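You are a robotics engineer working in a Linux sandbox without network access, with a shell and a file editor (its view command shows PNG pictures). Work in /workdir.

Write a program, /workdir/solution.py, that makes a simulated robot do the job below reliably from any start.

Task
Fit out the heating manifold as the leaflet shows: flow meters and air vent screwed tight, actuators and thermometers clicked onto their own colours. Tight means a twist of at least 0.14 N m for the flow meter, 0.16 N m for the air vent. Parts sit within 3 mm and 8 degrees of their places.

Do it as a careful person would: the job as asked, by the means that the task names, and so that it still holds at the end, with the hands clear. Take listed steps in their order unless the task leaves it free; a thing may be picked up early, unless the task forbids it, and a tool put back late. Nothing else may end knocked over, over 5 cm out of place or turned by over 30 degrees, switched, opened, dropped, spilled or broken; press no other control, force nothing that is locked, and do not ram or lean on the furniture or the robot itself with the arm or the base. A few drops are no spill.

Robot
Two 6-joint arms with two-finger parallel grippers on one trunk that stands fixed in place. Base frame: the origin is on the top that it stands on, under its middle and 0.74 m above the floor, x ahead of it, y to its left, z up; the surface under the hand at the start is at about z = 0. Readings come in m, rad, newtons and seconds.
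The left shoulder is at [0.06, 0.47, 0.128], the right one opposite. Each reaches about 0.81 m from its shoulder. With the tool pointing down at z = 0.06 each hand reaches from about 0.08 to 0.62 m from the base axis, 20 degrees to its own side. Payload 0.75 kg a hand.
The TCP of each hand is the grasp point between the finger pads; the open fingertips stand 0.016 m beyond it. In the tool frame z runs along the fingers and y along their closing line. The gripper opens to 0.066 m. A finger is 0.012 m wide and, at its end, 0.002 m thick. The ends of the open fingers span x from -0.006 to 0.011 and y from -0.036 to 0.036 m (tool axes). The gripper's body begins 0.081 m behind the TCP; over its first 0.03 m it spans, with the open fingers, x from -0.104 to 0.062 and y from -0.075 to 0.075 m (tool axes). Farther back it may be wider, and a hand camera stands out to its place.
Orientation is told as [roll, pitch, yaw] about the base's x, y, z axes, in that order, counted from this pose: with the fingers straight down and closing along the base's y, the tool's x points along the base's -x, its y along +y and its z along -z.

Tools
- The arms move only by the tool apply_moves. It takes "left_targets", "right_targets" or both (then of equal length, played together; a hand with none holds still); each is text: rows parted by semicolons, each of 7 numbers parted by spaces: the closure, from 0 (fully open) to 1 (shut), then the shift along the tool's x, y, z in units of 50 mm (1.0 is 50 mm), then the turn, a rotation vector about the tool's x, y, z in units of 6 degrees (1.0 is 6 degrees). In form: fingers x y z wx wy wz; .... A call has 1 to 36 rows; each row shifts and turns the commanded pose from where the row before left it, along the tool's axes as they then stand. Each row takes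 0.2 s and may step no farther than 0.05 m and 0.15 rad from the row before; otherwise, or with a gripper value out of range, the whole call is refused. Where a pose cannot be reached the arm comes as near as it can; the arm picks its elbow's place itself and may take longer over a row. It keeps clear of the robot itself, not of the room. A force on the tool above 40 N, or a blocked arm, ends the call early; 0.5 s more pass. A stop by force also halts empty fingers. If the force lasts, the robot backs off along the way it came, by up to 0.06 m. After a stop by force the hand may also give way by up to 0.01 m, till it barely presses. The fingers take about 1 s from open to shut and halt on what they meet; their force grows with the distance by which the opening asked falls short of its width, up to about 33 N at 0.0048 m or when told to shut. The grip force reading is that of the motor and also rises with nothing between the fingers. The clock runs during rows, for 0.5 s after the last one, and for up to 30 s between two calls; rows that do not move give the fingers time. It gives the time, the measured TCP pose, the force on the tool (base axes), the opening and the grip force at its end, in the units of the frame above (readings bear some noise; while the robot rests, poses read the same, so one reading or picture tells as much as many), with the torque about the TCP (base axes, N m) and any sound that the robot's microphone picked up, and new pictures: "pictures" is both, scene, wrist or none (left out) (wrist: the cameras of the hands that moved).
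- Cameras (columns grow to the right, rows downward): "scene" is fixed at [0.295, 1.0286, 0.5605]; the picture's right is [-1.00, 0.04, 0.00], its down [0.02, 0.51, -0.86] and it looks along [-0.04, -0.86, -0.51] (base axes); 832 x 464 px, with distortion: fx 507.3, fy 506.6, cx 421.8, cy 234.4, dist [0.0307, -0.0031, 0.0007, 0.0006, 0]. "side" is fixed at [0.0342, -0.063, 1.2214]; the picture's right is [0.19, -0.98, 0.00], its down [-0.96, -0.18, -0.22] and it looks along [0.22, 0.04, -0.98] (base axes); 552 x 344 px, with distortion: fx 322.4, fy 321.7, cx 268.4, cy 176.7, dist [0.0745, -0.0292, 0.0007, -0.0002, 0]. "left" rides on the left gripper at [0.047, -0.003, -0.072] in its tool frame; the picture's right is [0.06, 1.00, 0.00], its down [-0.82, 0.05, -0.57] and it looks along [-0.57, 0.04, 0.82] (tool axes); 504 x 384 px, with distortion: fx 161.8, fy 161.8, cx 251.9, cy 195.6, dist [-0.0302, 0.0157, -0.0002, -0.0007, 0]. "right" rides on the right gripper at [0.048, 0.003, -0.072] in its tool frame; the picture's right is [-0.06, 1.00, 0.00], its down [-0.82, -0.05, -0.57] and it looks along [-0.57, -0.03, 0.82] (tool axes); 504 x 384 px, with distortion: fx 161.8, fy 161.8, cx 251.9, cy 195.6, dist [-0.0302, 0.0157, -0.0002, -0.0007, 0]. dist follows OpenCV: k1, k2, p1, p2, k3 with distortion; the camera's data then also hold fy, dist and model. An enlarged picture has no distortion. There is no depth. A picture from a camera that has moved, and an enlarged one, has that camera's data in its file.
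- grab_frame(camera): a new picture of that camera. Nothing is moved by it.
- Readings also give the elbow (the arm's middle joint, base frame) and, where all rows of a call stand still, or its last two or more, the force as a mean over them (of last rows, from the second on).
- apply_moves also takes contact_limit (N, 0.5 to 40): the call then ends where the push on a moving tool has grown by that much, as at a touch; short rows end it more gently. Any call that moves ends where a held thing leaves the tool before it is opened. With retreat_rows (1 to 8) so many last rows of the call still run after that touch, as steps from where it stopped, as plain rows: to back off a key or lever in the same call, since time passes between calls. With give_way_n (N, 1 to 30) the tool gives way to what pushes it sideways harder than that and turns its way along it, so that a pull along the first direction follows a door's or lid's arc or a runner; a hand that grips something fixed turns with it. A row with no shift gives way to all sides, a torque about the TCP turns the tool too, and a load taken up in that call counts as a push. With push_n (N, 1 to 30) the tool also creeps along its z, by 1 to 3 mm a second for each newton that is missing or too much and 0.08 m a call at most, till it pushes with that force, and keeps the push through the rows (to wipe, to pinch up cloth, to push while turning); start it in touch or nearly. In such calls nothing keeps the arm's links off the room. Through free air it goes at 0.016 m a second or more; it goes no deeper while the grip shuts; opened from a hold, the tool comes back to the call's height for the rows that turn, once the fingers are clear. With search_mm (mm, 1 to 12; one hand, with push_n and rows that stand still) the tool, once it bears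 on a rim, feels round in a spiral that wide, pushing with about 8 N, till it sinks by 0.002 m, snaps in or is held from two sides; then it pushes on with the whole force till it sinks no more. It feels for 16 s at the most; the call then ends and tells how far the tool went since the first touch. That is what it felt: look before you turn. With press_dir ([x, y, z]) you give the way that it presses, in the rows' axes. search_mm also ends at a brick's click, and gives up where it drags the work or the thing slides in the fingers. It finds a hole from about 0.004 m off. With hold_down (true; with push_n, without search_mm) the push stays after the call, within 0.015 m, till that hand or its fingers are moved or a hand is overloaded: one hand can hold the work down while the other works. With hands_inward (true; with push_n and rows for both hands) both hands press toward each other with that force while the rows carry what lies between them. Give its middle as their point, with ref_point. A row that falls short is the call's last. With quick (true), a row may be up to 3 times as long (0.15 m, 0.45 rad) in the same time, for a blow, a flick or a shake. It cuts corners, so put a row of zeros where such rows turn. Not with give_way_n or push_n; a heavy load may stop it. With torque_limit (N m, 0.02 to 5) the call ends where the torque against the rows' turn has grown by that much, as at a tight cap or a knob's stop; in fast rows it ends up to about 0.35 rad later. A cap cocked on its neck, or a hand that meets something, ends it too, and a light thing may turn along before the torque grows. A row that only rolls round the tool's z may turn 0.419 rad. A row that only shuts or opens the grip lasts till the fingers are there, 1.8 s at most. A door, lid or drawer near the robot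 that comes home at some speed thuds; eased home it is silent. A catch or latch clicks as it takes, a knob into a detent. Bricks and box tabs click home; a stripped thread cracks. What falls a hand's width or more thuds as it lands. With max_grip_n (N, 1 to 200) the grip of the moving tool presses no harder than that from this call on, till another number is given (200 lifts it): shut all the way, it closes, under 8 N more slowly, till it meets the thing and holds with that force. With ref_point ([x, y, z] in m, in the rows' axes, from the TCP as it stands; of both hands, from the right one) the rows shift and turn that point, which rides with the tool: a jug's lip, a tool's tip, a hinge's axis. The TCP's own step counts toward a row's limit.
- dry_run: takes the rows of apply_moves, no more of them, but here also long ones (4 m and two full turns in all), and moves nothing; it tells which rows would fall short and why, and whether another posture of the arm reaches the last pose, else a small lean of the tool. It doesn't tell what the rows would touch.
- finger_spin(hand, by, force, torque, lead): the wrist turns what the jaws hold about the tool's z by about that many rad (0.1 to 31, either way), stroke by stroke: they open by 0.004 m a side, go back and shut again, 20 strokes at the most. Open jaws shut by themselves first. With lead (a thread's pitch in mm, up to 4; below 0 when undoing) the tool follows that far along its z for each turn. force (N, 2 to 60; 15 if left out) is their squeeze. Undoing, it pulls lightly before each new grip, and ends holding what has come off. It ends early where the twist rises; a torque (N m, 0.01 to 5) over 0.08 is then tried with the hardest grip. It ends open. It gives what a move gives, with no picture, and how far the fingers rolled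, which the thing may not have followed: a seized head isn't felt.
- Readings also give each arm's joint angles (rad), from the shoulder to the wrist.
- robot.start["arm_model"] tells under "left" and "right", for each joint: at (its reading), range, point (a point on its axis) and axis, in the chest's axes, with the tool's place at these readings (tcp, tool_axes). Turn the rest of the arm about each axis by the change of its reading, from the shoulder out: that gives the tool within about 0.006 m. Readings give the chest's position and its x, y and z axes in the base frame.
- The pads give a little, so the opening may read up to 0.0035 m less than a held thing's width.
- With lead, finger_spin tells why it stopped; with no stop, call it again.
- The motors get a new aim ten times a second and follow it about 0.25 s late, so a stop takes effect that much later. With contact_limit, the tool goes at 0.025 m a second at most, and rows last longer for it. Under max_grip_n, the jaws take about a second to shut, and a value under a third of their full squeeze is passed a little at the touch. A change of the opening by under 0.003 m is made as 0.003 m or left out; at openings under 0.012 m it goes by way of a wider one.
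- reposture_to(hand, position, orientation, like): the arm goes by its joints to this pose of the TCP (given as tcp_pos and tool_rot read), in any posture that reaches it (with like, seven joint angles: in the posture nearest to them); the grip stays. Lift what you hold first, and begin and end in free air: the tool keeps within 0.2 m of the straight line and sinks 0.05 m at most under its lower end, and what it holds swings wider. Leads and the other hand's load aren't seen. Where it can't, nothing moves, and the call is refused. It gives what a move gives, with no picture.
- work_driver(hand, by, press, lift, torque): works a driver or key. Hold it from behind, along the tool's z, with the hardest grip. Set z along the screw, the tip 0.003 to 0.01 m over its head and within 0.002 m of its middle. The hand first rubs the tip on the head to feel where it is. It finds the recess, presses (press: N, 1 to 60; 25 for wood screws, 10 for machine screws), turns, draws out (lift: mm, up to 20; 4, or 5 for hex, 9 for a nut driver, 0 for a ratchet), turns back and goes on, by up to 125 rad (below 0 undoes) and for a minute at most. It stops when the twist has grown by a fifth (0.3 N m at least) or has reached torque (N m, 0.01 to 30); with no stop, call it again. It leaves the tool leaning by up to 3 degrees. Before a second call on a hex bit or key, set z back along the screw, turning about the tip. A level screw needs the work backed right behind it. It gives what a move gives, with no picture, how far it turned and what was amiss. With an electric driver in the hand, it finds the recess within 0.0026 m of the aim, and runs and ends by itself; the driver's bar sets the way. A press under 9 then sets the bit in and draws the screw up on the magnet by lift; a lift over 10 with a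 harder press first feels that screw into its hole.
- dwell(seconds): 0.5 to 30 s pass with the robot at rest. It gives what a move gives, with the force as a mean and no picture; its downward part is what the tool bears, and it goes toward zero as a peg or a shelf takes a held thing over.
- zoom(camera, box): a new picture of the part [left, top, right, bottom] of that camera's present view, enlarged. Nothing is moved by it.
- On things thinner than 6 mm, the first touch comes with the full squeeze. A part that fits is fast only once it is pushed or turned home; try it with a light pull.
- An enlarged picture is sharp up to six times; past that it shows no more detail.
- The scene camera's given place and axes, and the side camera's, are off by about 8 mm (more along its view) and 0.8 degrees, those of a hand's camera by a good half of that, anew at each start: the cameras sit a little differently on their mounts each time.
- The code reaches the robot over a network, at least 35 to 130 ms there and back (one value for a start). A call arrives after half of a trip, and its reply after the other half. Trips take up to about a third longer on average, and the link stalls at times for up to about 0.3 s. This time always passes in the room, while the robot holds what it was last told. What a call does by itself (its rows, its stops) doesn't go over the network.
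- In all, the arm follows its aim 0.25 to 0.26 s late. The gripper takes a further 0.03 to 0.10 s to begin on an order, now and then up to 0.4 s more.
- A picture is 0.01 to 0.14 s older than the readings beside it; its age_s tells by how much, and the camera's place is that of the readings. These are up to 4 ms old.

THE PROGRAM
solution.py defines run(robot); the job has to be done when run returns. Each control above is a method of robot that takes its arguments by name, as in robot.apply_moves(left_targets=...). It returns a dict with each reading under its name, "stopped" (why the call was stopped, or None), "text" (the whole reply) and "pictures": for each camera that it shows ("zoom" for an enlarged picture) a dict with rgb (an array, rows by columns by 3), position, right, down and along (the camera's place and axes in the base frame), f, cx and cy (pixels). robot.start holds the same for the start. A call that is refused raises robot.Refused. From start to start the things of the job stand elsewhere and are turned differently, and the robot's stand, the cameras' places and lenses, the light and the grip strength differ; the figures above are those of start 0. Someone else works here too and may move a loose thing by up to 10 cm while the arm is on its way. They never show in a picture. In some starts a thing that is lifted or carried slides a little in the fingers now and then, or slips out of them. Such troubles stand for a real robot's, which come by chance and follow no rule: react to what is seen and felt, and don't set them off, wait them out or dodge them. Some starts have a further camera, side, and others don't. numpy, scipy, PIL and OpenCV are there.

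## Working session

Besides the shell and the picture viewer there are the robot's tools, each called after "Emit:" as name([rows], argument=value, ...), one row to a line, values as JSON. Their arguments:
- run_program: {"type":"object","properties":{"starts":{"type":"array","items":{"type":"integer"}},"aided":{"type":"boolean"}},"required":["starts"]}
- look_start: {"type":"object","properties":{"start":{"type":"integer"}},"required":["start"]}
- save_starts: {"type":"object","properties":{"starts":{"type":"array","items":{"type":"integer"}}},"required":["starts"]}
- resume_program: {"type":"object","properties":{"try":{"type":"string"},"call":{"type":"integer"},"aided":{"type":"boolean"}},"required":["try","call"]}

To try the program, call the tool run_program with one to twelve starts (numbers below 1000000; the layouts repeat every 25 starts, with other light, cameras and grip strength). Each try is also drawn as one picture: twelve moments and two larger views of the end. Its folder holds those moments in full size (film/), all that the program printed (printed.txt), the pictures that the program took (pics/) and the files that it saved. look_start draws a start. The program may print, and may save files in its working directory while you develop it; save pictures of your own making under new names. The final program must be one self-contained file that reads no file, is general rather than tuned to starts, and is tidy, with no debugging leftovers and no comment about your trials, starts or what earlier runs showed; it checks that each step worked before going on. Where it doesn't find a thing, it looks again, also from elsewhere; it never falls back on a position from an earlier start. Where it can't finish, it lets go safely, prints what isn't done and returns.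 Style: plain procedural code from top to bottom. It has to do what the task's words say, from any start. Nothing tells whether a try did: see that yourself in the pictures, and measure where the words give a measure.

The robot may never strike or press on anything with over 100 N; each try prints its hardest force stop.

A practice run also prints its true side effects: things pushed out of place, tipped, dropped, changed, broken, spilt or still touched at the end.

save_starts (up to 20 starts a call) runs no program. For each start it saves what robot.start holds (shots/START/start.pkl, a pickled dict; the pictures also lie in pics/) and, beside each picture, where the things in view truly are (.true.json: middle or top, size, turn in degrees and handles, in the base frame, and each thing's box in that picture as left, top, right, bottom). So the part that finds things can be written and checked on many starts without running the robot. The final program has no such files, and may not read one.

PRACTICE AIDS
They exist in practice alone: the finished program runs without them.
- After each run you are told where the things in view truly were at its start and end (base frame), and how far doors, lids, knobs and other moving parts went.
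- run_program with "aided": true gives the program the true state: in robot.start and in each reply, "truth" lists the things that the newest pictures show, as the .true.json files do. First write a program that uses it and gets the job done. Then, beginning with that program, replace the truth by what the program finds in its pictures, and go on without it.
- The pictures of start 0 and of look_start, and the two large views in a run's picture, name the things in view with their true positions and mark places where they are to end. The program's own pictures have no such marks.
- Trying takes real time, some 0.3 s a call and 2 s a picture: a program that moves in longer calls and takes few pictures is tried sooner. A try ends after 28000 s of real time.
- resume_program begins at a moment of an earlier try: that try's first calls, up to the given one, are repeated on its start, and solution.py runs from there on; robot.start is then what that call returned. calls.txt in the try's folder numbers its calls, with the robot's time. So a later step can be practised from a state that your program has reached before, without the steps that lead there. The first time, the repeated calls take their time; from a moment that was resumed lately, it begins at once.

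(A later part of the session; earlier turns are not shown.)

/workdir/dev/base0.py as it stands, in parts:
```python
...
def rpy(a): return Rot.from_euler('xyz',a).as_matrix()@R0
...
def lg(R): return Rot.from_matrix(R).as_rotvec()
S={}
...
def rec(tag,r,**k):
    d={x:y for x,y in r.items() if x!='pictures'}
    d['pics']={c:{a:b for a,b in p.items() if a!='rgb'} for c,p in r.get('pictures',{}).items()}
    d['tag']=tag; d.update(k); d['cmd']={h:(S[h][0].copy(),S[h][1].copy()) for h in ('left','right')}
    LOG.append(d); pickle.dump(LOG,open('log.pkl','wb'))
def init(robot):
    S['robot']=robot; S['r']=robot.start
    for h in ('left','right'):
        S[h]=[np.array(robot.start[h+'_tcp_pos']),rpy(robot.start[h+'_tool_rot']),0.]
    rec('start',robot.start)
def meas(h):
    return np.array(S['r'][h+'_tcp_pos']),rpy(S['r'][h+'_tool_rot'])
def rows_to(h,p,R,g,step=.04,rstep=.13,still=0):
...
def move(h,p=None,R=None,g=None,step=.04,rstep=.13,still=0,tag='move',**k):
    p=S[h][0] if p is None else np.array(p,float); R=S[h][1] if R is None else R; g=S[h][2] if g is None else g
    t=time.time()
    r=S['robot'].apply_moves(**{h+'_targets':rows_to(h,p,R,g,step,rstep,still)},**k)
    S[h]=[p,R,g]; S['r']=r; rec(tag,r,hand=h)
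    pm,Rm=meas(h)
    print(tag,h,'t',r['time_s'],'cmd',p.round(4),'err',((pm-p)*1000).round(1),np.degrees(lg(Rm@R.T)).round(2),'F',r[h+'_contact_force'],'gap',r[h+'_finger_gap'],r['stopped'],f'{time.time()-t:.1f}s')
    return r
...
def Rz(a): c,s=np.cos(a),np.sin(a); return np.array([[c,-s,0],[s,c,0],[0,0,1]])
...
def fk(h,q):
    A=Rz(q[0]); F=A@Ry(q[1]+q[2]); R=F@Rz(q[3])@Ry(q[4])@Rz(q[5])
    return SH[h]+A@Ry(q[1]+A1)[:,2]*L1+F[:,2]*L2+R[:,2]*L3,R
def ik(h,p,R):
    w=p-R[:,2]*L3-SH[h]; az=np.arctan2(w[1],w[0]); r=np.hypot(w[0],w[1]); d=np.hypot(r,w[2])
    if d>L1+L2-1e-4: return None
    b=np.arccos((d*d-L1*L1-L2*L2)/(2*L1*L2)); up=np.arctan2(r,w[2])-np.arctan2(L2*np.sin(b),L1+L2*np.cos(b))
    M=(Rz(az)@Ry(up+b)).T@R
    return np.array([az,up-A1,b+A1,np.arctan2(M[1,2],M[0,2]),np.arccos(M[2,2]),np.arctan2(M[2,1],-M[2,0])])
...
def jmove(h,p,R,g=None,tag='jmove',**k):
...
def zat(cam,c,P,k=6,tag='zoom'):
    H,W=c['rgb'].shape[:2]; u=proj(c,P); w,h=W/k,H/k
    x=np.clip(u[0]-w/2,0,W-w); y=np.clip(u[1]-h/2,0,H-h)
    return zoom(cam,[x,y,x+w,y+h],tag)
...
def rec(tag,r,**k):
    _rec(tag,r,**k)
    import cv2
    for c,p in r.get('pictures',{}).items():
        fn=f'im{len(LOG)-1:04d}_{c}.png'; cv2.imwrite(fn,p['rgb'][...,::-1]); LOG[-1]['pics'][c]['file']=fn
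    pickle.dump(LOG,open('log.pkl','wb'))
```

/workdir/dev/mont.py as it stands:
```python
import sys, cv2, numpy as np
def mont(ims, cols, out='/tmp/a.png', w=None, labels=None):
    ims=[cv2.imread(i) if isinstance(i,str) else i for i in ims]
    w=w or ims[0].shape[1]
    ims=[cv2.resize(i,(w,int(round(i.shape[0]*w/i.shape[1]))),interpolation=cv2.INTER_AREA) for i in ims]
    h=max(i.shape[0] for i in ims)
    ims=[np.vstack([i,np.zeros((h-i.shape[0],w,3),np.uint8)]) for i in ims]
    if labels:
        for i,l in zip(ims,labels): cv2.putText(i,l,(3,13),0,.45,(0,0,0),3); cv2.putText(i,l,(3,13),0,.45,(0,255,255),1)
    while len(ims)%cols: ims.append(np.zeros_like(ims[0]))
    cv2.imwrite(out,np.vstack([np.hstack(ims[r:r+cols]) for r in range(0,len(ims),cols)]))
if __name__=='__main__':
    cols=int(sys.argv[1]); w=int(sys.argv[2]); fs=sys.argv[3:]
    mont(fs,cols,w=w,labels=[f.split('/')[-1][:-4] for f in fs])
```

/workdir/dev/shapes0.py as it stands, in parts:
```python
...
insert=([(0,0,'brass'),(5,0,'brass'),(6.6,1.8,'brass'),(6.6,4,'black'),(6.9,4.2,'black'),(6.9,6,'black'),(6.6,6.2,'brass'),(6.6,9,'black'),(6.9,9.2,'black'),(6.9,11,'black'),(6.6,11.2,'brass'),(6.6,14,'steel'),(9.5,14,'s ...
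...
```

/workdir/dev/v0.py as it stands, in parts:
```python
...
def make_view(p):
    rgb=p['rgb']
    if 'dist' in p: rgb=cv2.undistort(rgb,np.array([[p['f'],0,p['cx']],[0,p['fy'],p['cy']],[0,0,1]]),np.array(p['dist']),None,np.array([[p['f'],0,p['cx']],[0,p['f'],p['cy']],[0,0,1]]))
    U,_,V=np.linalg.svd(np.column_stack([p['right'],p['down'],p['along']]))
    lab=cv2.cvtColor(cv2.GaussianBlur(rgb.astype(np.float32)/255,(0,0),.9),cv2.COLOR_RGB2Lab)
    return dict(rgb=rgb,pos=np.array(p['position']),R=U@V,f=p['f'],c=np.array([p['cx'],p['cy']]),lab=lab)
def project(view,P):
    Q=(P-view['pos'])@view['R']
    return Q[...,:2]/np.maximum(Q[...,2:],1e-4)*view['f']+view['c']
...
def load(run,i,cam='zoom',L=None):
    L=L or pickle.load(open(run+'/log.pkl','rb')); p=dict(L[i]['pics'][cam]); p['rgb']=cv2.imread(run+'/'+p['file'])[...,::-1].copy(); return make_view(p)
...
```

View /tmp/a.png

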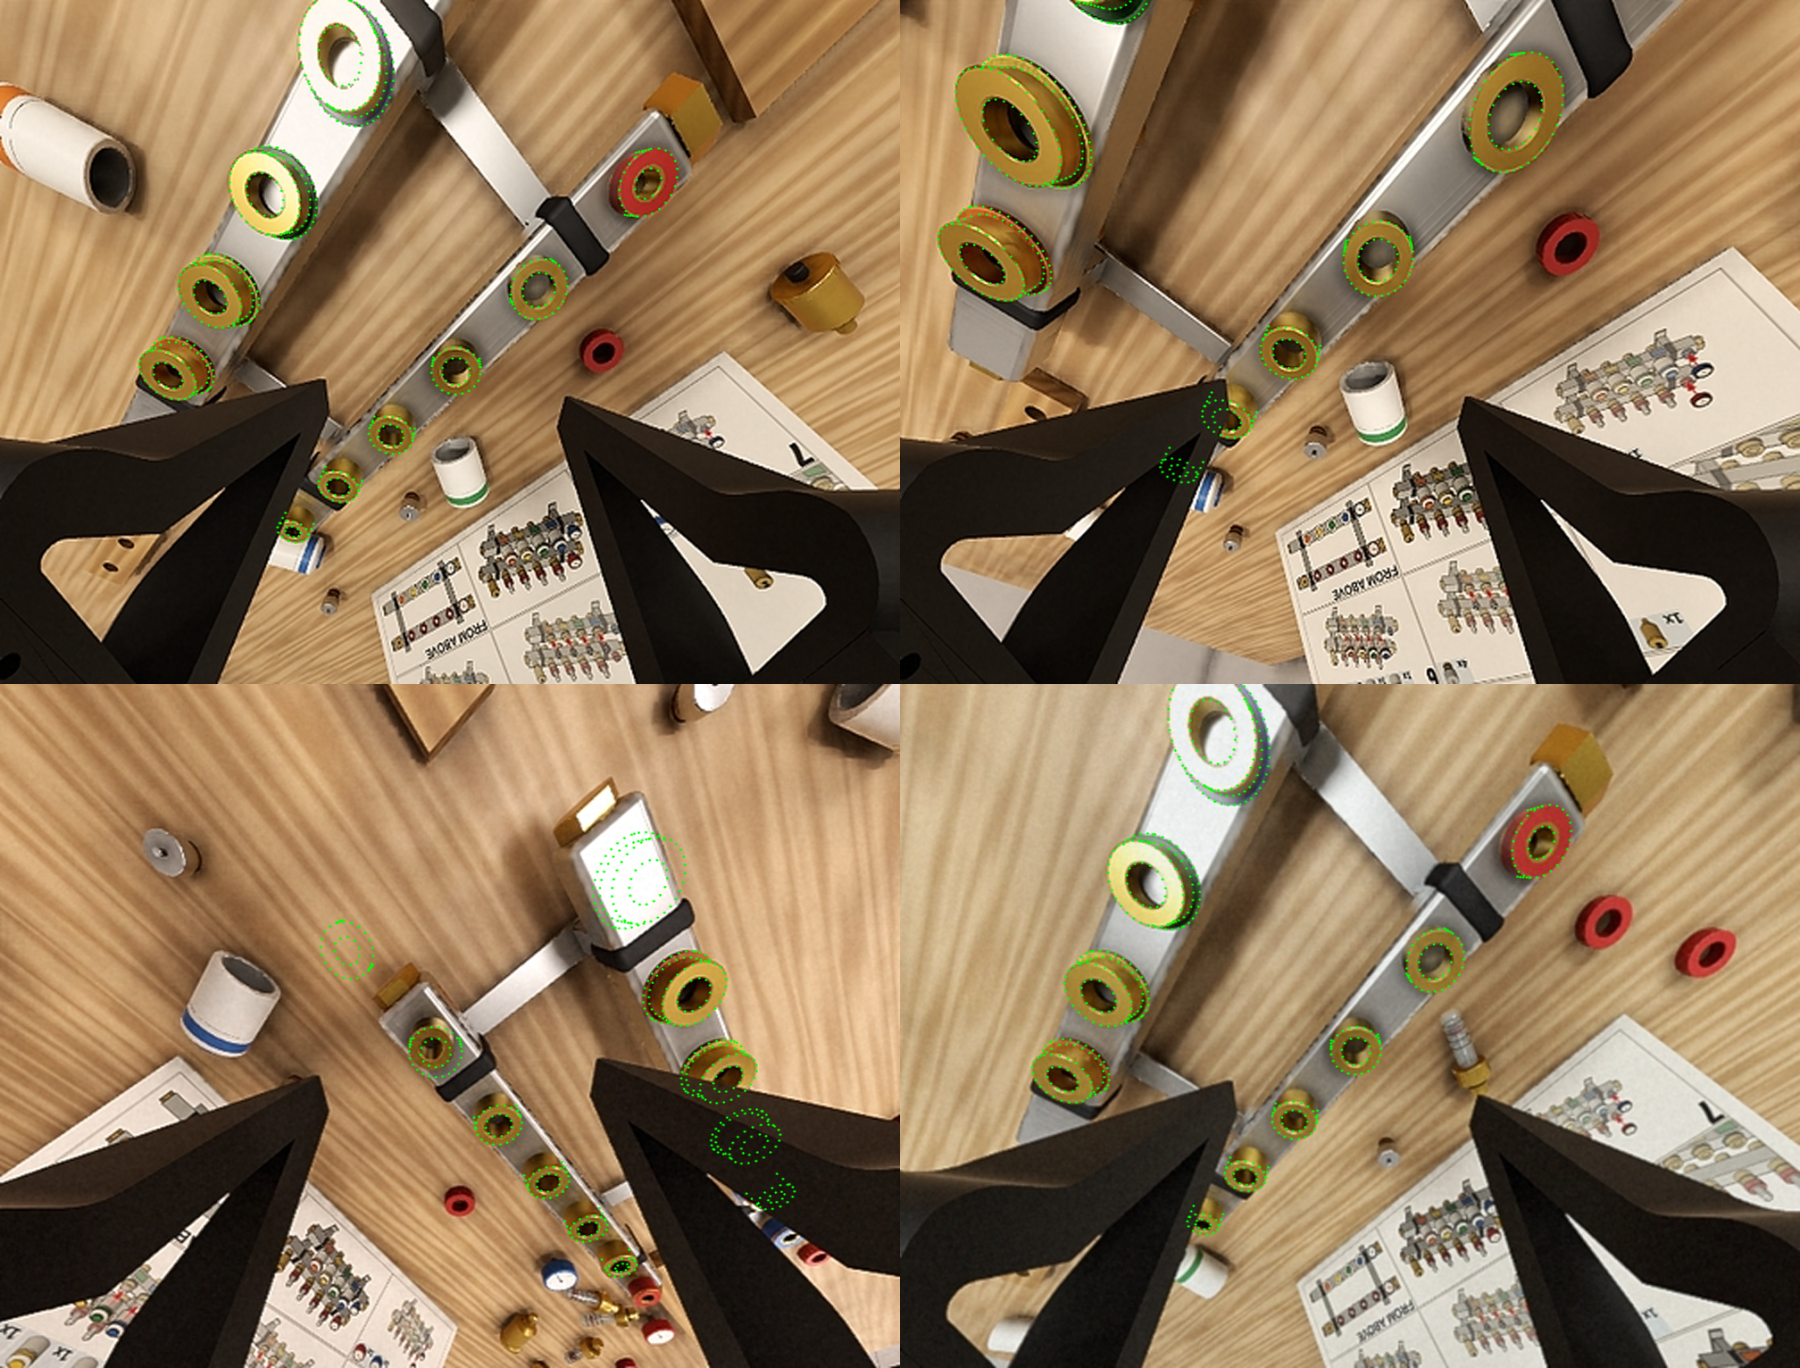

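```bash
cd /workdir
df -h /workdir | tail -1
cat dev/base0.py > solution.py; cat >> solution.py <<'E'
def jac(h,q):
    p,R=fk(h,q); J=[]
    for i in range(6):
        d=np.zeros(6); d[i]=1e-5; p2,R2=fk(h,q+d); J.append(np.concatenate([p2-p,lg(R2@R.T)])/1e-5)
    return np.array(J).T
def run(robot):
    global print
    f=open('out.txt','w'); P=print; print=lambda *a: P(*a,file=f,flush=True)
    np.set_printoptions(precision=1,suppress=True,linewidth=200)
    init(robot); h='right'
    jmove(h,[.27,-.03,.19],rpy([0,0,1.1]))
    q0=ik(h,S[h][0],S[h][1]); qc=q0.copy()
    def step(dq,tag):
        nonlocal qc
        qc=qc+dq; p,R=fk(h,qc)
        r=robot.apply_moves(right_targets=rows_to(h,p,R,0,still=5)); S[h]=[p,R,0]; S['r']=r; rec(tag,r,qc=qc.copy())
        q=ik(h,*meas(h)); tau=jac(h,q).T@np.concatenate([r[h+'_mean force'],r[h+'_moment']])
        print(tag,(qc-q0)*1000,(q-q0)*1000,tau*100)
    step(0*q0,'z'); step(0*q0,'z')
    for sgn in (1,-1,1):
        for k in range(10): step(sgn*np.array([.002,.003,.003,.003,.003,.003]),'s')
    robot.dwell(seconds=10); step(0*q0,'z')
    for sgn in (1,-1):
        for k in range(6): step(sgn*np.array([.0005,.0007,.0007,.001,.001,.001]),'t')
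    # finger photos
    jmove('right',[.33,-.09,.30],rpy([1.35,0,0])@Rz(0),g=0)
    for k,(yaw,g) in enumerate(((0,0),(0,1),(-1.57,1),(-1.57,0),(-1.57,.5))):
        jmove('left',[.33,.07,.33],rpy([0,0,yaw]),g=g); move('left',still=6)
        r=robot.grab_frame(camera='right'); rec('fp',r)
        zat('right',r['pictures']['right'],meas('left')[0]+[0,0,.04],3,'fpz')
E
```

```text
/dev/vda        252G  1.7G   80G   3% /
```

Emit:
run_program(starts=[4])

```text
start 4: the program ran to its end; ended at 111 s after 63 calls; force stops 0; side effects: none; picture: runs/008_start4/film.png
truly, at the start (base frame, m): locking collar middle [0.529, 0.295, 0.007], turned 127.0 degrees; locking collar middle [0.201, 0.273, 0.007], turned 148.0 degrees; locking collar middle [0.468, 0.09, 0.007], turned -70.0 degrees; locking collar middle [0.26, 0.442, 0.007], turned 0.0 degrees; valve insert middle [0.239, -0.362, 0.016], turned -115.0 degrees; valve insert middle [0.463, -0.118, 0.016], turned -110.0 degrees; valve insert middle [0.062, -0.297, 0.016], turned -131.0 degrees; valve insert middle [0.494, -0.3, 0.016], turned 172.0 degrees; yellow actuator middle [0.382, -0.392, 0.02], turned -6.0 degrees; blue actuator middle [0.416, -0.245, 0.02], turned 21.0 degrees; green actuator middle [0.468, -0.055, 0.02], turned -30.0 degrees; orange actuator middle [0.153, -0.052, 0.02], turned -164.0 degrees; flow meter middle [0.43, 0.369, 0.011], turned -30.0 degrees; flow meter middle [0.267, 0.339, 0.011], turned 14.0 degrees; flow meter middle [0.149, 0.197, 0.011], turned 119.0 degrees; flow meter middle [0.424, 0.522, 0.011], turned 105.0 degrees
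truly, at the end (base frame, m): locking collar middle [0.529, 0.295, 0.007], turned 127.0 degrees; locking collar middle [0.201, 0.273, 0.007], turned 148.0 degrees; locking collar middle [0.468, 0.09, 0.007], turned -70.0 degrees; locking collar middle [0.26, 0.442, 0.007], turned 0.0 degrees; valve insert middle [0.239, -0.362, 0.016], turned -115.0 degrees; valve insert middle [0.463, -0.118, 0.016], turned -110.0 degrees; valve insert middle [0.062, -0.297, 0.016], turned -131.0 degrees; valve insert middle [0.494, -0.3, 0.016], turned 172.0 degrees; yellow actuator middle [0.382, -0.392, 0.02], turned -6.0 degrees; blue actuator middle [0.416, -0.245, 0.02], turned 21.0 degrees; green actuator middle [0.468, -0.055, 0.02], turned -30.0 degrees; orange actuator middle [0.153, -0.052, 0.02], turned -164.0 degrees; flow meter middle [0.43, 0.369, 0.011], turned -30.0 degrees; flow meter middle [0.267, 0.339, 0.011], turned 14.0 degrees; flow meter middle [0.149, 0.197, 0.011], turned 119.0 degrees; flow meter middle [0.424, 0.522, 0.011], turned 105.0 degrees
```

```bash
cd /workdir; grep -v jmove runs/008_start4/out.txt | cut -c1-150 | head -48; python3 dev/mont.py 4 480 $(ls runs/008_start4/im00[4-9]*.png | head -12)
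```

```text
z [0. 0. 0. 0. 0. 0.] [-4.  -1.3 -8.6  2.1 11.8  2.1] [-15.2 -23.9 126.8  -6.4 147.4   4.1]
z [0. 0. 0. 0. 0. 0.] [-4.  -1.3 -8.6  2.1 11.8  2.1] [-10.5 -20.8 129.8  -7.4 148.4   2.1]
s [2. 3. 3. 3. 3. 3.] [-0.9 -2.1  0.1  2.   2.   3.3] [-14.4 -90.  -34.5  -4.3   0.7  -3.1]
s [4. 6. 6. 6. 6. 6.] [1.8 1.  3.  2.3 6.9 6. ] [ -4.  -72.2  20.7  -0.6  55.5  -3. ]
s [6. 9. 9. 9. 9. 9.] [2.7 2.  2.8 7.4 6.9 7.3] [ -18.5 -153.3 -117.3  -16.9  -41.9    0.9]
s [ 8. 12. 12. 12. 12. 12.] [ 7.4  6.1 11.4  8.2 13.2 12.1] [-19.1 -33.1  87.6 -10.5  89.6  -3.1]
s [10. 15. 15. 15. 15. 15.] [10.6  6.6 14.4 13.4 11.5 15.7] [ -12.6 -156.3 -143.5    6.9  -42.7    1.7]
s [12. 18. 18. 18. 18. 18.] [11.2  7.5 17.  14.5 10.  16.3] [  -7.6 -151.5 -111.2   -5.8  -29.1   -3.2]
s [14. 21. 21. 21. 21. 21.] [15.9 14.3 21.8 12.6 21.4 18.9] [-11.   28.1 192.3  -7.7 139.   -2.3]
s [16. 24. 24. 24. 24. 24.] [14.6 13.8 24.8 19.5 19.6 18.2] [  -5.9 -162.5 -145.1  -11.8  -20.9   -1.9]
s [18. 27. 27. 27. 27. 27.] [18.7 24.1 26.4 23.3 30.5 27.8] [  7.9  60.1 263.2  11.2 182.3  -0.6]
s [20. 30. 30. 30. 30. 30.] [20.  27.3 24.7 23.7 34.9 29.2] [ -3.3  74.5 279.    4.  189.6   1.6]
s [18. 27. 27. 27. 27. 27.] [19.7 26.5 27.5 23.5 28.9 29.8] [-16.6 -69.5 -98.3   1.  -31.3   2.2]
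s [16. 24. 24. 24. 24. 24.] [19.6 26.5 27.4 22.5 29.  29.7] [ 7.8 49.7 96.4  9.  60.9 -1.5]
s [14. 21. 21. 21. 21. 21.] [17.2 27.4 23.4 20.1 28.3 27. ] [  2.2 130.1 209.3   5.4 129.3   2. ]
s [12. 18. 18. 18. 18. 18.] [14.7 27.  21.7 19.5 22.5 24.4] [  9.  187.7 221.6   8.1  91.5   1.5]
s [10. 15. 15. 15. 15. 15.] [12.3 27.4 16.4 19.  21.4 20.9] [ 14.1 175.1 202.   10.4  85.9   0.6]
s [ 8. 12. 12. 12. 12. 12.] [12.1 27.5 10.5  9.7 21.6 19.9] [ 14.8 167.7 138.2  13.   51.7   0.9]
s [6. 9. 9. 9. 9. 9.] [10.1 27.2 11.7  9.1 11.8 16.8] [ 12.8 129.5   2.   11.5 -53.5   4. ]
s [4. 6. 6. 6. 6. 6.] [ 6.9 27.8 10.6  8.5  7.4  6.5] [  1.  190.   51.9   7.3 -60.4   3.7]
s [2. 3. 3. 3. 3. 3.] [ 1.7 28.9 -1.8  8.   8.8  1.3] [ 12.4 227.6 129.6  15.1 -30.1   0.4]
s [0. 0. 0. 0. 0. 0.] [ 2.4 26.5 -2.4 -3.1  6.   3.2] [  4.2 215.   81.4   7.8 -57.3   0.9]
s [2. 3. 3. 3. 3. 3.] [ 2.2 24.3 -1.4  2.8  7.1  2.4] [   4.7   95.4  -79.9    4.9 -148.7   -1.2]
s [4. 6. 6. 6. 6. 6.] [ 4.3 25.  -3.3  0.9  8.3  4.4] [ -11.9   47.4 -142.9    4.1 -162.6    3.8]
s [6. 9. 9. 9. 9. 9.] [ 5.2 25.2  1.6  6.2 10.   6.7] [ -12.8   -5.1 -189.     1.1 -191.    -0.4]
s [ 8. 12. 12. 12. 12. 12.] [ 6.3 25.4  1.8  6.6 18.6  8.9] [-14.3  61.6 -26.1  -4.6 -78.2  -4.3]
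s [10. 15. 15. 15. 15. 15.] [ 6.9 24.4  5.2 12.6 17.   9. ] [ -10.7  -28.2 -109.2  -13.9 -101.9   -1.9]
s [12. 18. 18. 18. 18. 18.] [10.7 24.2 14.5 12.3 18.8 13.7] [ -8.4  25.  -11.7   1.4 -44.1  -2.7]
s [14. 21. 21. 21. 21. 21.] [10.5 22.8 16.6 18.3 17.9 14. ] [  -9.9 -106.9 -234.4  -10.4 -153.4   -0.6]
s [16. 24. 24. 24. 24. 24.] [14.4 23.5 16.8 18.7 24.  17. ] [ -27.5 -111.7 -162.6   -8.8  -89.2    1.8]
s [18. 27. 27. 27. 27. 27.] [14.5 23.1 17.5 24.5 29.4 24.8] [  5.8 -95.3 -42.7   7.2  12.9  -3.5]
s [20. 30. 30. 30. 30. 30.] [18.1 26.6 14.3 25.3 36.8 29.6] [ -7.3 -66.7  27.7  -2.1  42.5   0.1]
z [20. 30. 30. 30. 30. 30.] [18.1 26.6 14.3 25.3 36.8 29.6] [-23.  -77.2  27.5  -7.7  49.3  -5. ]
t [20.5 30.7 30.7 31.  31.  31. ] [19.5 26.8 19.6 23.6 36.4 30.8] [ -16.5 -152.6 -150.8   -5.4  -36.3   -1.5]
t [21.  31.4 31.4 32.  32.  32. ] [19.7 27.4 18.7 28.5 36.5 29.5] [   2.6 -157.1 -140.4   -2.8  -36.1    3.7]
t [21.5 32.1 32.1 33.  33.  33. ] [19.2 25.8 23.4 29.5 34.4 29.1] [  -7.5 -143.5 -104.9    5.1  -15.1   -2.7]
t [22.  32.8 32.8 34.  34.  34. ] [21.1 25.6 27.9 29.1 33.9 32.9] [  -1.3 -150.5 -137.3    2.3  -30.6   -3.8]
t [22.5 33.5 33.5 35.  35.  35. ] [21.1 25.6 27.9 29.1 33.9 32.9] [  -5.7 -162.9 -163.8    8.2  -49.2   -2.5]
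t [23.  34.2 34.2 36.  36.  36. ] [21.  26.6 29.8 29.3 35.  32.8] [ -11.6 -134.2 -102.3    1.3  -19.7   -2.6]
t [22.5 33.5 33.5 35.  35.  35. ] [21.  26.6 29.8 29.3 35.  32.8] [ -11.8 -119.6  -80.3    2.7   -8.3   -3.8]
t [22.  32.8 32.8 34.  34.  34. ] [21.  28.2 30.4 29.4 35.8 32.8] [  9.4  45.1 236.    2.5 164.9  -4.3]
t [21.5 32.1 32.1 33.  33.  33. ] [21.  28.2 30.4 29.4 35.8 32.8] [ -3.   44.8 237.4  -1.9 166.9  -1.2]
t [21.  31.4 31.4 32.  32.  32. ] [21.2 28.1 30.6 29.3 35.8 31.1] [  2.5  77.5 284.1   1.5 199.8  -3. ]
t [20.5 30.7 30.7 31.  31.  31. ] [21.  28.2 30.4 29.3 35.9 30.9] [  2.3  83.7 279.6   2.6 190.4  -3.2]
t [20. 30. 30. 30. 30. 30.] [20.4 29.2 27.6 29.2 33.8 32.2] [-9.3  9.6 93.9 -1.3 98.  -0.5]
unreachable [0.33, 0.07, 0.33]
move left t 101.3 cmd [0.3 0.2 0.3] err [0.  0.  0.1] [0. 0. 0.] F [-1.1, 0.7, -0.2] gap 0.066 None 1.5s
unreachable [0.33, 0.07, 0.33]
```

View /tmp/a.png

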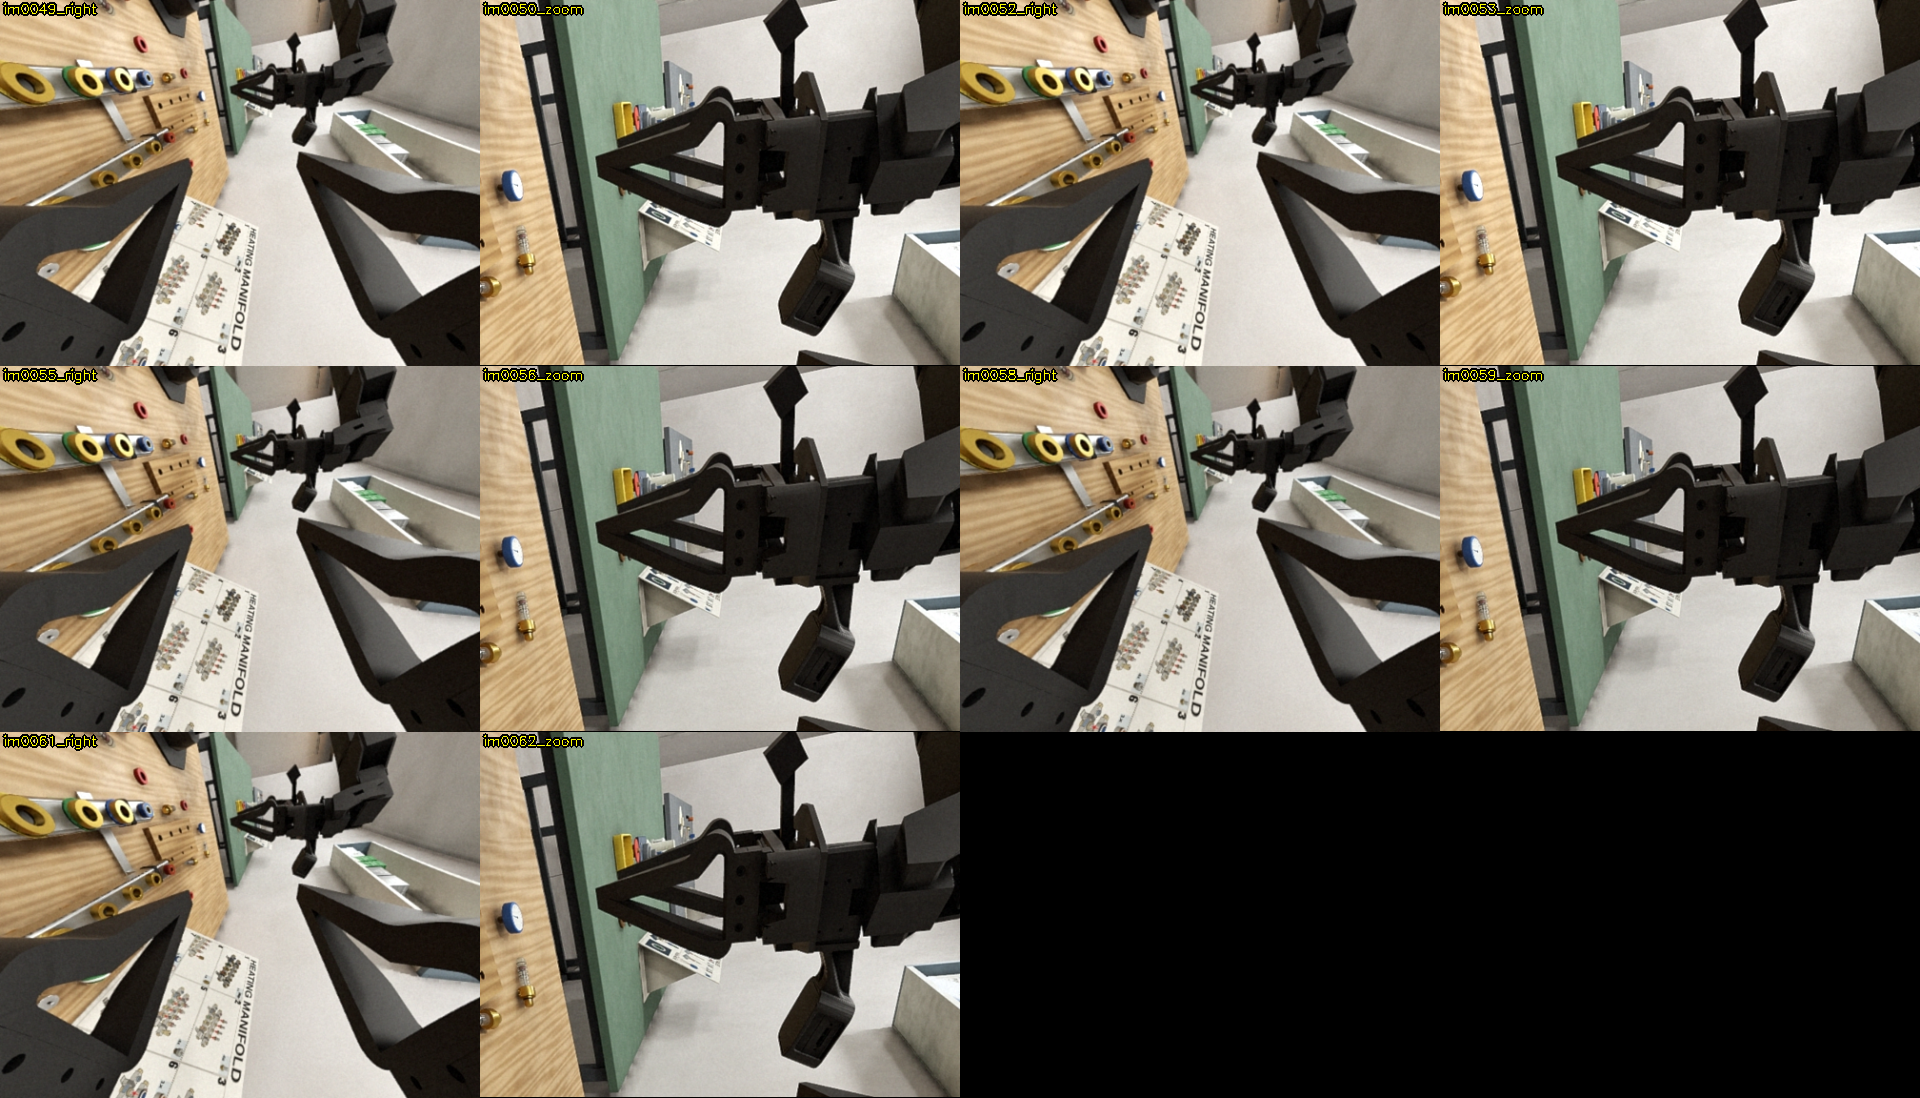

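```bash
cd /workdir; python3 - <<'E'
import sys; sys.path.insert(0,'dev')
from base0 import *
np.set_printoptions(precision=1,suppress=True,linewidth=220)
L=pickle.load(open('runs/008_start4/log.pkl','rb')); h='right'
D=[d for d in L if 'qc' in d]; q0=D[0]['qc']; p0,R0_=fk(h,q0)
print(D[3]['text'])
for d in D[:22]+D[32:]:
    p,R=fk(h,d['qc']); pm,Rm=np.array(d[h+'_tcp_pos']),rpy(d[h+'_tool_rot'])
    j=np.array(d[h+'_joint angles'])[[0,1,3,4,5,6]]
    print(d['time_s'],(p-p0)*1000,(pm-p)*1000,lg(Rm@R.T)*1000,(j-q0)*1000,d[h+'_mean force'],d[h+'_moment'])
E
```

```text
time_s: 9.6
left_tcp_pos: [0.3102, 0.1687, 0.2579]
left_tool_rot: [0.012, 0.011, -0.004]
left_contact_force: [-0.8, 0.7, -0.9]
left_mean force: [-0.71, 0.69, -1.4]
left_moment: [-0.03, -0.06, 0.02]
left_finger_gap: 0.066
left_gripper_force: 0.1
left_joint angles: [0.878, 0.129, 0.0, 1.309, 0.002, 1.721, 0.874]
left_elbow: [0.1221, 0.395, 0.4181]
right_tcp_pos: [0.268, -0.0311, 0.1886]
right_tool_rot: [0.002, 0.011, 1.096]
right_contact_force: [-0.6, -2.0, 1.1]
right_mean force: [-1.2, -2.87, 0.96]
right_moment: [0.07, -0.01, 0.03]
right_finger_gap: 0.066
right_gripper_force: 0.0
right_joint angles: [1.127, 0.468, 0.0, 1.038, 0.002, 1.646, 0.031]
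right_elbow: [0.1409, -0.3, 0.369]
right joints allow a turn about the tool's z of: [2.967, -2.967]
chest position: [0.0, -0.0002, 0.1281]
chest axes: [[1.0, 0.0, 0.0], [0.0, 1.0, 0.0], [0.0, 0.0, 1.0]]
4.1 [0. 0. 0.] [ 1.  -1.5  3.2] [-0.9  2.7 -6. ] [-3.5 -1.1 -8.8  2.  11.3  0.5] [-2.43, -5.58, 0.21] [-0.24, 0.1, -0.04]
6.0 [0. 0. 0.] [ 1.  -1.5  3.2] [-0.9  2.7 -6. ] [-3.5 -1.1 -8.8  2.  11.3  0.5] [-2.5, -5.6, 0.14] [-0.25, 0.08, -0.02]
7.8 [-1.8 -0.2 -2.4] [ 1.6 -0.3  3.4] [ 7.7 -4.8 -3.2] [-1.5 -1.1 -1.8  2.   2.3  2.5] [-0.31, -1.48, 1.07] [0.27, -0.1, 0.03]
9.6 [-3.7 -0.4 -4.7] [ 1.7 -0.7  3.3] [ 4.8 -6.3 -2.4] [1.5 0.9 3.2 2.  6.3 5.5] [-1.2, -2.87, 0.96] [0.07, -0.01, 0.03]
11.5 [-5.5 -0.6 -7. ] [2.2 0.2 5.2] [13.1 -7.9 -1.7] [1.5 1.9 3.2 9.  6.3 7.5] [0.54, 0.3, 2.55] [0.25, -0.23, -0.01]
13.3 [-7.3 -0.9 -9.3] [ 0.7 -0.8  3. ] [ 3.2 -5.7 -0.8] [ 7.5  7.9 10.2  9.  15.3 11.5] [-1.77, -4.9, -0.2] [0.12, -0.07, 0.03]
15.2 [ -9.2  -1.1 -11.6] [0.2 0.3 4.2] [10.6 -6.8 -0.2] [10.5  7.9 14.2 14.  11.3 14.5] [1.12, 1.92, 3.47] [0.05, 0.09, -0.02]
17.0 [-11.   -1.4 -13.9] [1.5 0.7 5.3] [ 16.3 -11.4   0.6] [10.5  7.9 16.2 14.  11.3 14.5] [0.41, 0.37, 2.76] [0.18, -0.11, 0.03]
18.9 [-12.9  -1.7 -16.2] [ 0.5 -0.8  3. ] [ 1.6 -9.9  3.7] [14.5 12.9 23.2 14.  20.3 18.5] [-3.27, -7.9, -2.06] [0.26, -0.13, 0.02]
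20.7 [-14.7  -2.  -18.4] [ 1.5 -0.4  4.6] [10.9 -9.5  4.1] [14.5 12.9 26.2 19.  20.3 18.5] [1.26, 2.35, 4.22] [-0.29, 0.02, 0.03]
22.5 [-16.6  -2.3 -20.6] [ 0.1 -0.8  1.6] [-1.5 -3.5 -0.1] [17.5 24.9 24.2 24.  32.3 26.5] [-4.61, -9.95, -2.9] [0.33, -0.03, -0.01]
24.4 [-18.4  -2.6 -22.8] [ 1.1 -0.6  2.8] [ 0.3 -7.   0.8] [19.5 26.9 24.2 24.  34.3 28.5] [-4.55, -10.33, -3.17] [0.3, -0.05, -0.03]
26.2 [-16.6  -2.3 -20.6] [-0.3 -0.4  0.1] [-3.3 -2.6 -1.1] [19.5 28.9 24.2 23.  30.3 28.5] [1.53, 2.71, 2.28] [-0.22, 0.16, -0.02]
28.1 [-14.7  -2.  -18.4] [-2.  -0.8 -2.1] [-10.8   2.8  -1.9] [19.5 28.9 24.2 23.  30.3 28.5] [-1.34, -2.68, -1.23] [0.0, 0.08, 0.01]
29.9 [-12.9  -1.7 -16.2] [-1.9 -0.9 -3.6] [-15.3   5.6  -2.7] [17.5 28.9 23.2 21.  30.3 25.5] [-2.38, -5.12, -2.77] [-0.17, 0.14, -0.02]
31.8 [-11.   -1.4 -13.9] [-2.  -0.4 -5.3] [-15.2   8.2  -3.5] [14.5 28.9 19.2 19.  25.3 23.5] [-2.3, -4.56, -4.44] [0.06, 0.04, -0.02]
33.6 [ -9.2  -1.1 -11.6] [-2.1 -0.1 -6.3] [-16.9  11.9  -3.4] [12.5 28.9 14.2 17.  23.3 19.5] [-2.11, -3.9, -3.98] [0.0, 0.07, -0.01]
35.5 [-7.3 -0.9 -9.3] [-1.8 -0.1 -7. ] [-22.6   7.6  -3.8] [12.5 28.9  9.2  9.  22.3 18.5] [-0.78, -0.92, -2.92] [-0.26, 0.2, -0.01]
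37.3 [-5.5 -0.6 -7. ] [-1.9  0.7 -9.6] [-21.6   9.9  -3.6] [ 8.5 28.9  9.2  9.  13.3 16.5] [1.35, 3.76, -1.73] [-0.23, 0.16, -0.04]
39.1 [-3.7 -0.4 -4.7] [ -1.7   0.8 -11.9] [-24.1  14.    2.5] [ 7.5 28.9  9.2  7.   9.3  5.5] [1.1, 2.61, -3.66] [0.03, 0.05, -0.04]
41.0 [-1.8 -0.2 -2.4] [ -0.3   1.4 -11.1] [-22.1  16.    1.7] [ 1.5 28.9 -1.8  7.   9.3  2.5] [-0.36, -0.12, -5.34] [0.33, -0.04, -0.01]
42.8 [0. 0. 0.] [ -0.2   0.9 -12.2] [-28.5  10.1  -0.9] [ 1.5 26.9 -3.8 -2.   8.3  0.5] [0.73, 1.78, -4.54] [0.17, -0.02, -0.01]
73.8 [-18.4  -2.6 -22.8] [2.3 0.6 6.1] [ 9.2 -9.4 -1.4] [17.5 26.9 14.2 24.  36.3 28.5] [-1.08, -3.83, 0.61] [0.29, -0.09, 0.04]
75.6 [-19.   -2.7 -23.3] [2.2 0.  5. ] [  5.7 -10.7  -0.8] [19.5 26.9 19.2 24.  36.3 30.5] [1.62, 2.71, 3.89] [-0.18, 0.08, 0.02]
77.4 [-19.5  -2.8 -23.9] [1.8 0.7 5.6] [ 9.8 -8.1  1.2] [19.5 26.9 19.2 30.  36.3 30.5] [0.78, 2.07, 3.53] [-0.05, -0.06, -0.03]
79.3 [-20.   -2.9 -24.4] [2.1 0.3 5.5] [11.3 -8.5  1.6] [19.5 26.9 23.2 30.  36.3 30.5] [0.52, 0.69, 3.01] [0.06, 0.05, 0.02]
81.1 [-20.5  -3.1 -24.9] [1.5 0.1 4.8] [ 9.1 -9.4  0.2] [21.5 26.9 26.2 30.  36.3 30.5] [1.06, 2.15, 3.59] [-0.09, 0.06, 0.04]
83.0 [-21.1  -3.2 -25.4] [2.1 0.2 5.3] [ 10.9 -11.2   0.6] [21.5 26.9 26.2 30.  36.3 32.5] [1.44, 2.89, 3.87] [-0.04, 0.11, 0.02]
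84.8 [-21.6  -3.3 -25.9] [ 2.4 -0.2  4.8] [  9.2 -11.2   1.1] [21.5 26.9 30.2 30.  34.3 32.5] [0.63, 0.73, 2.76] [0.08, 0.02, 0.02]
86.7 [-21.1  -3.2 -25.4] [ 1.9 -0.3  4.3] [ 7.4 -9.4  0.6] [21.5 26.9 30.2 30.  34.3 32.5] [0.41, 0.16, 2.4] [0.09, 0.04, 0.03]
88.5 [-20.5  -3.1 -24.9] [ 1.2 -0.6  2.9] [ 2.9 -6.2  0.2] [21.5 28.9 30.2 30.  36.3 30.5] [-4.19, -9.25, -2.48] [0.31, -0.1, 0.03]
90.3 [-20.   -2.9 -24.4] [ 0.7 -0.8  2.4] [ 1.  -4.4 -0.3] [21.5 28.9 30.2 30.  36.3 30.5] [-4.03, -9.38, -2.46] [0.3, -0.1, 0.0]
92.2 [-19.5  -2.8 -23.9] [ 0.1 -0.9  1.9] [-0.8 -2.5  1.3] [21.5 28.9 30.2 30.  36.3 30.5] [-4.49, -10.25, -2.93] [0.18, -0.02, 0.02]
94.0 [-19.   -2.7 -23.3] [-0.3 -1.   1.3] [-2.7 -0.7  0.8] [21.5 28.9 30.2 30.  36.3 30.5] [-4.36, -9.96, -3.09] [0.21, -0.02, 0.02]
95.8 [-18.4  -2.6 -22.8] [-0.2 -0.3  1.1] [-0.9 -0.7 -1.7] [21.5 28.9 26.2 30.  36.3 30.5] [-1.21, -3.3, 0.09] [-0.24, 0.15, 0.01]
```

```bash
cd /workdir; cat > /tmp/p.py <<'E'
import sys; sys.path.insert(0,'/workdir/dev')
from d0 import *; from mont import mont
out=[]
for s in range(12):
    st=pickle.load(open(f'shots/{s}/start.pkl','rb')); v=make_view(st['pictures']['side'])
    Y,X=np.meshgrid(np.arange(.75,-.75,-.0025),np.arange(.85,-.05,-.0025)); uv=project(v,np.stack([X,Y,0*X+.02],-1)).astype(np.float32)
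    im=cv2.remap(v['rgb'][...,::-1].copy(),uv[...,0],uv[...,1],cv2.INTER_CUBIC)
    for x in np.arange(0,.81,.1):
        for y in np.arange(-.7,.71,.1): cv2.circle(im,(round((.75-y)/.0025),round((.85-x)/.0025)),1,(255,0,0),-1)
    out.append(im)
mont(out,3,w=600,labels=[str(i) for i in range(12)])
E
python3 /tmp/p.py
```

```text
(no output)
```

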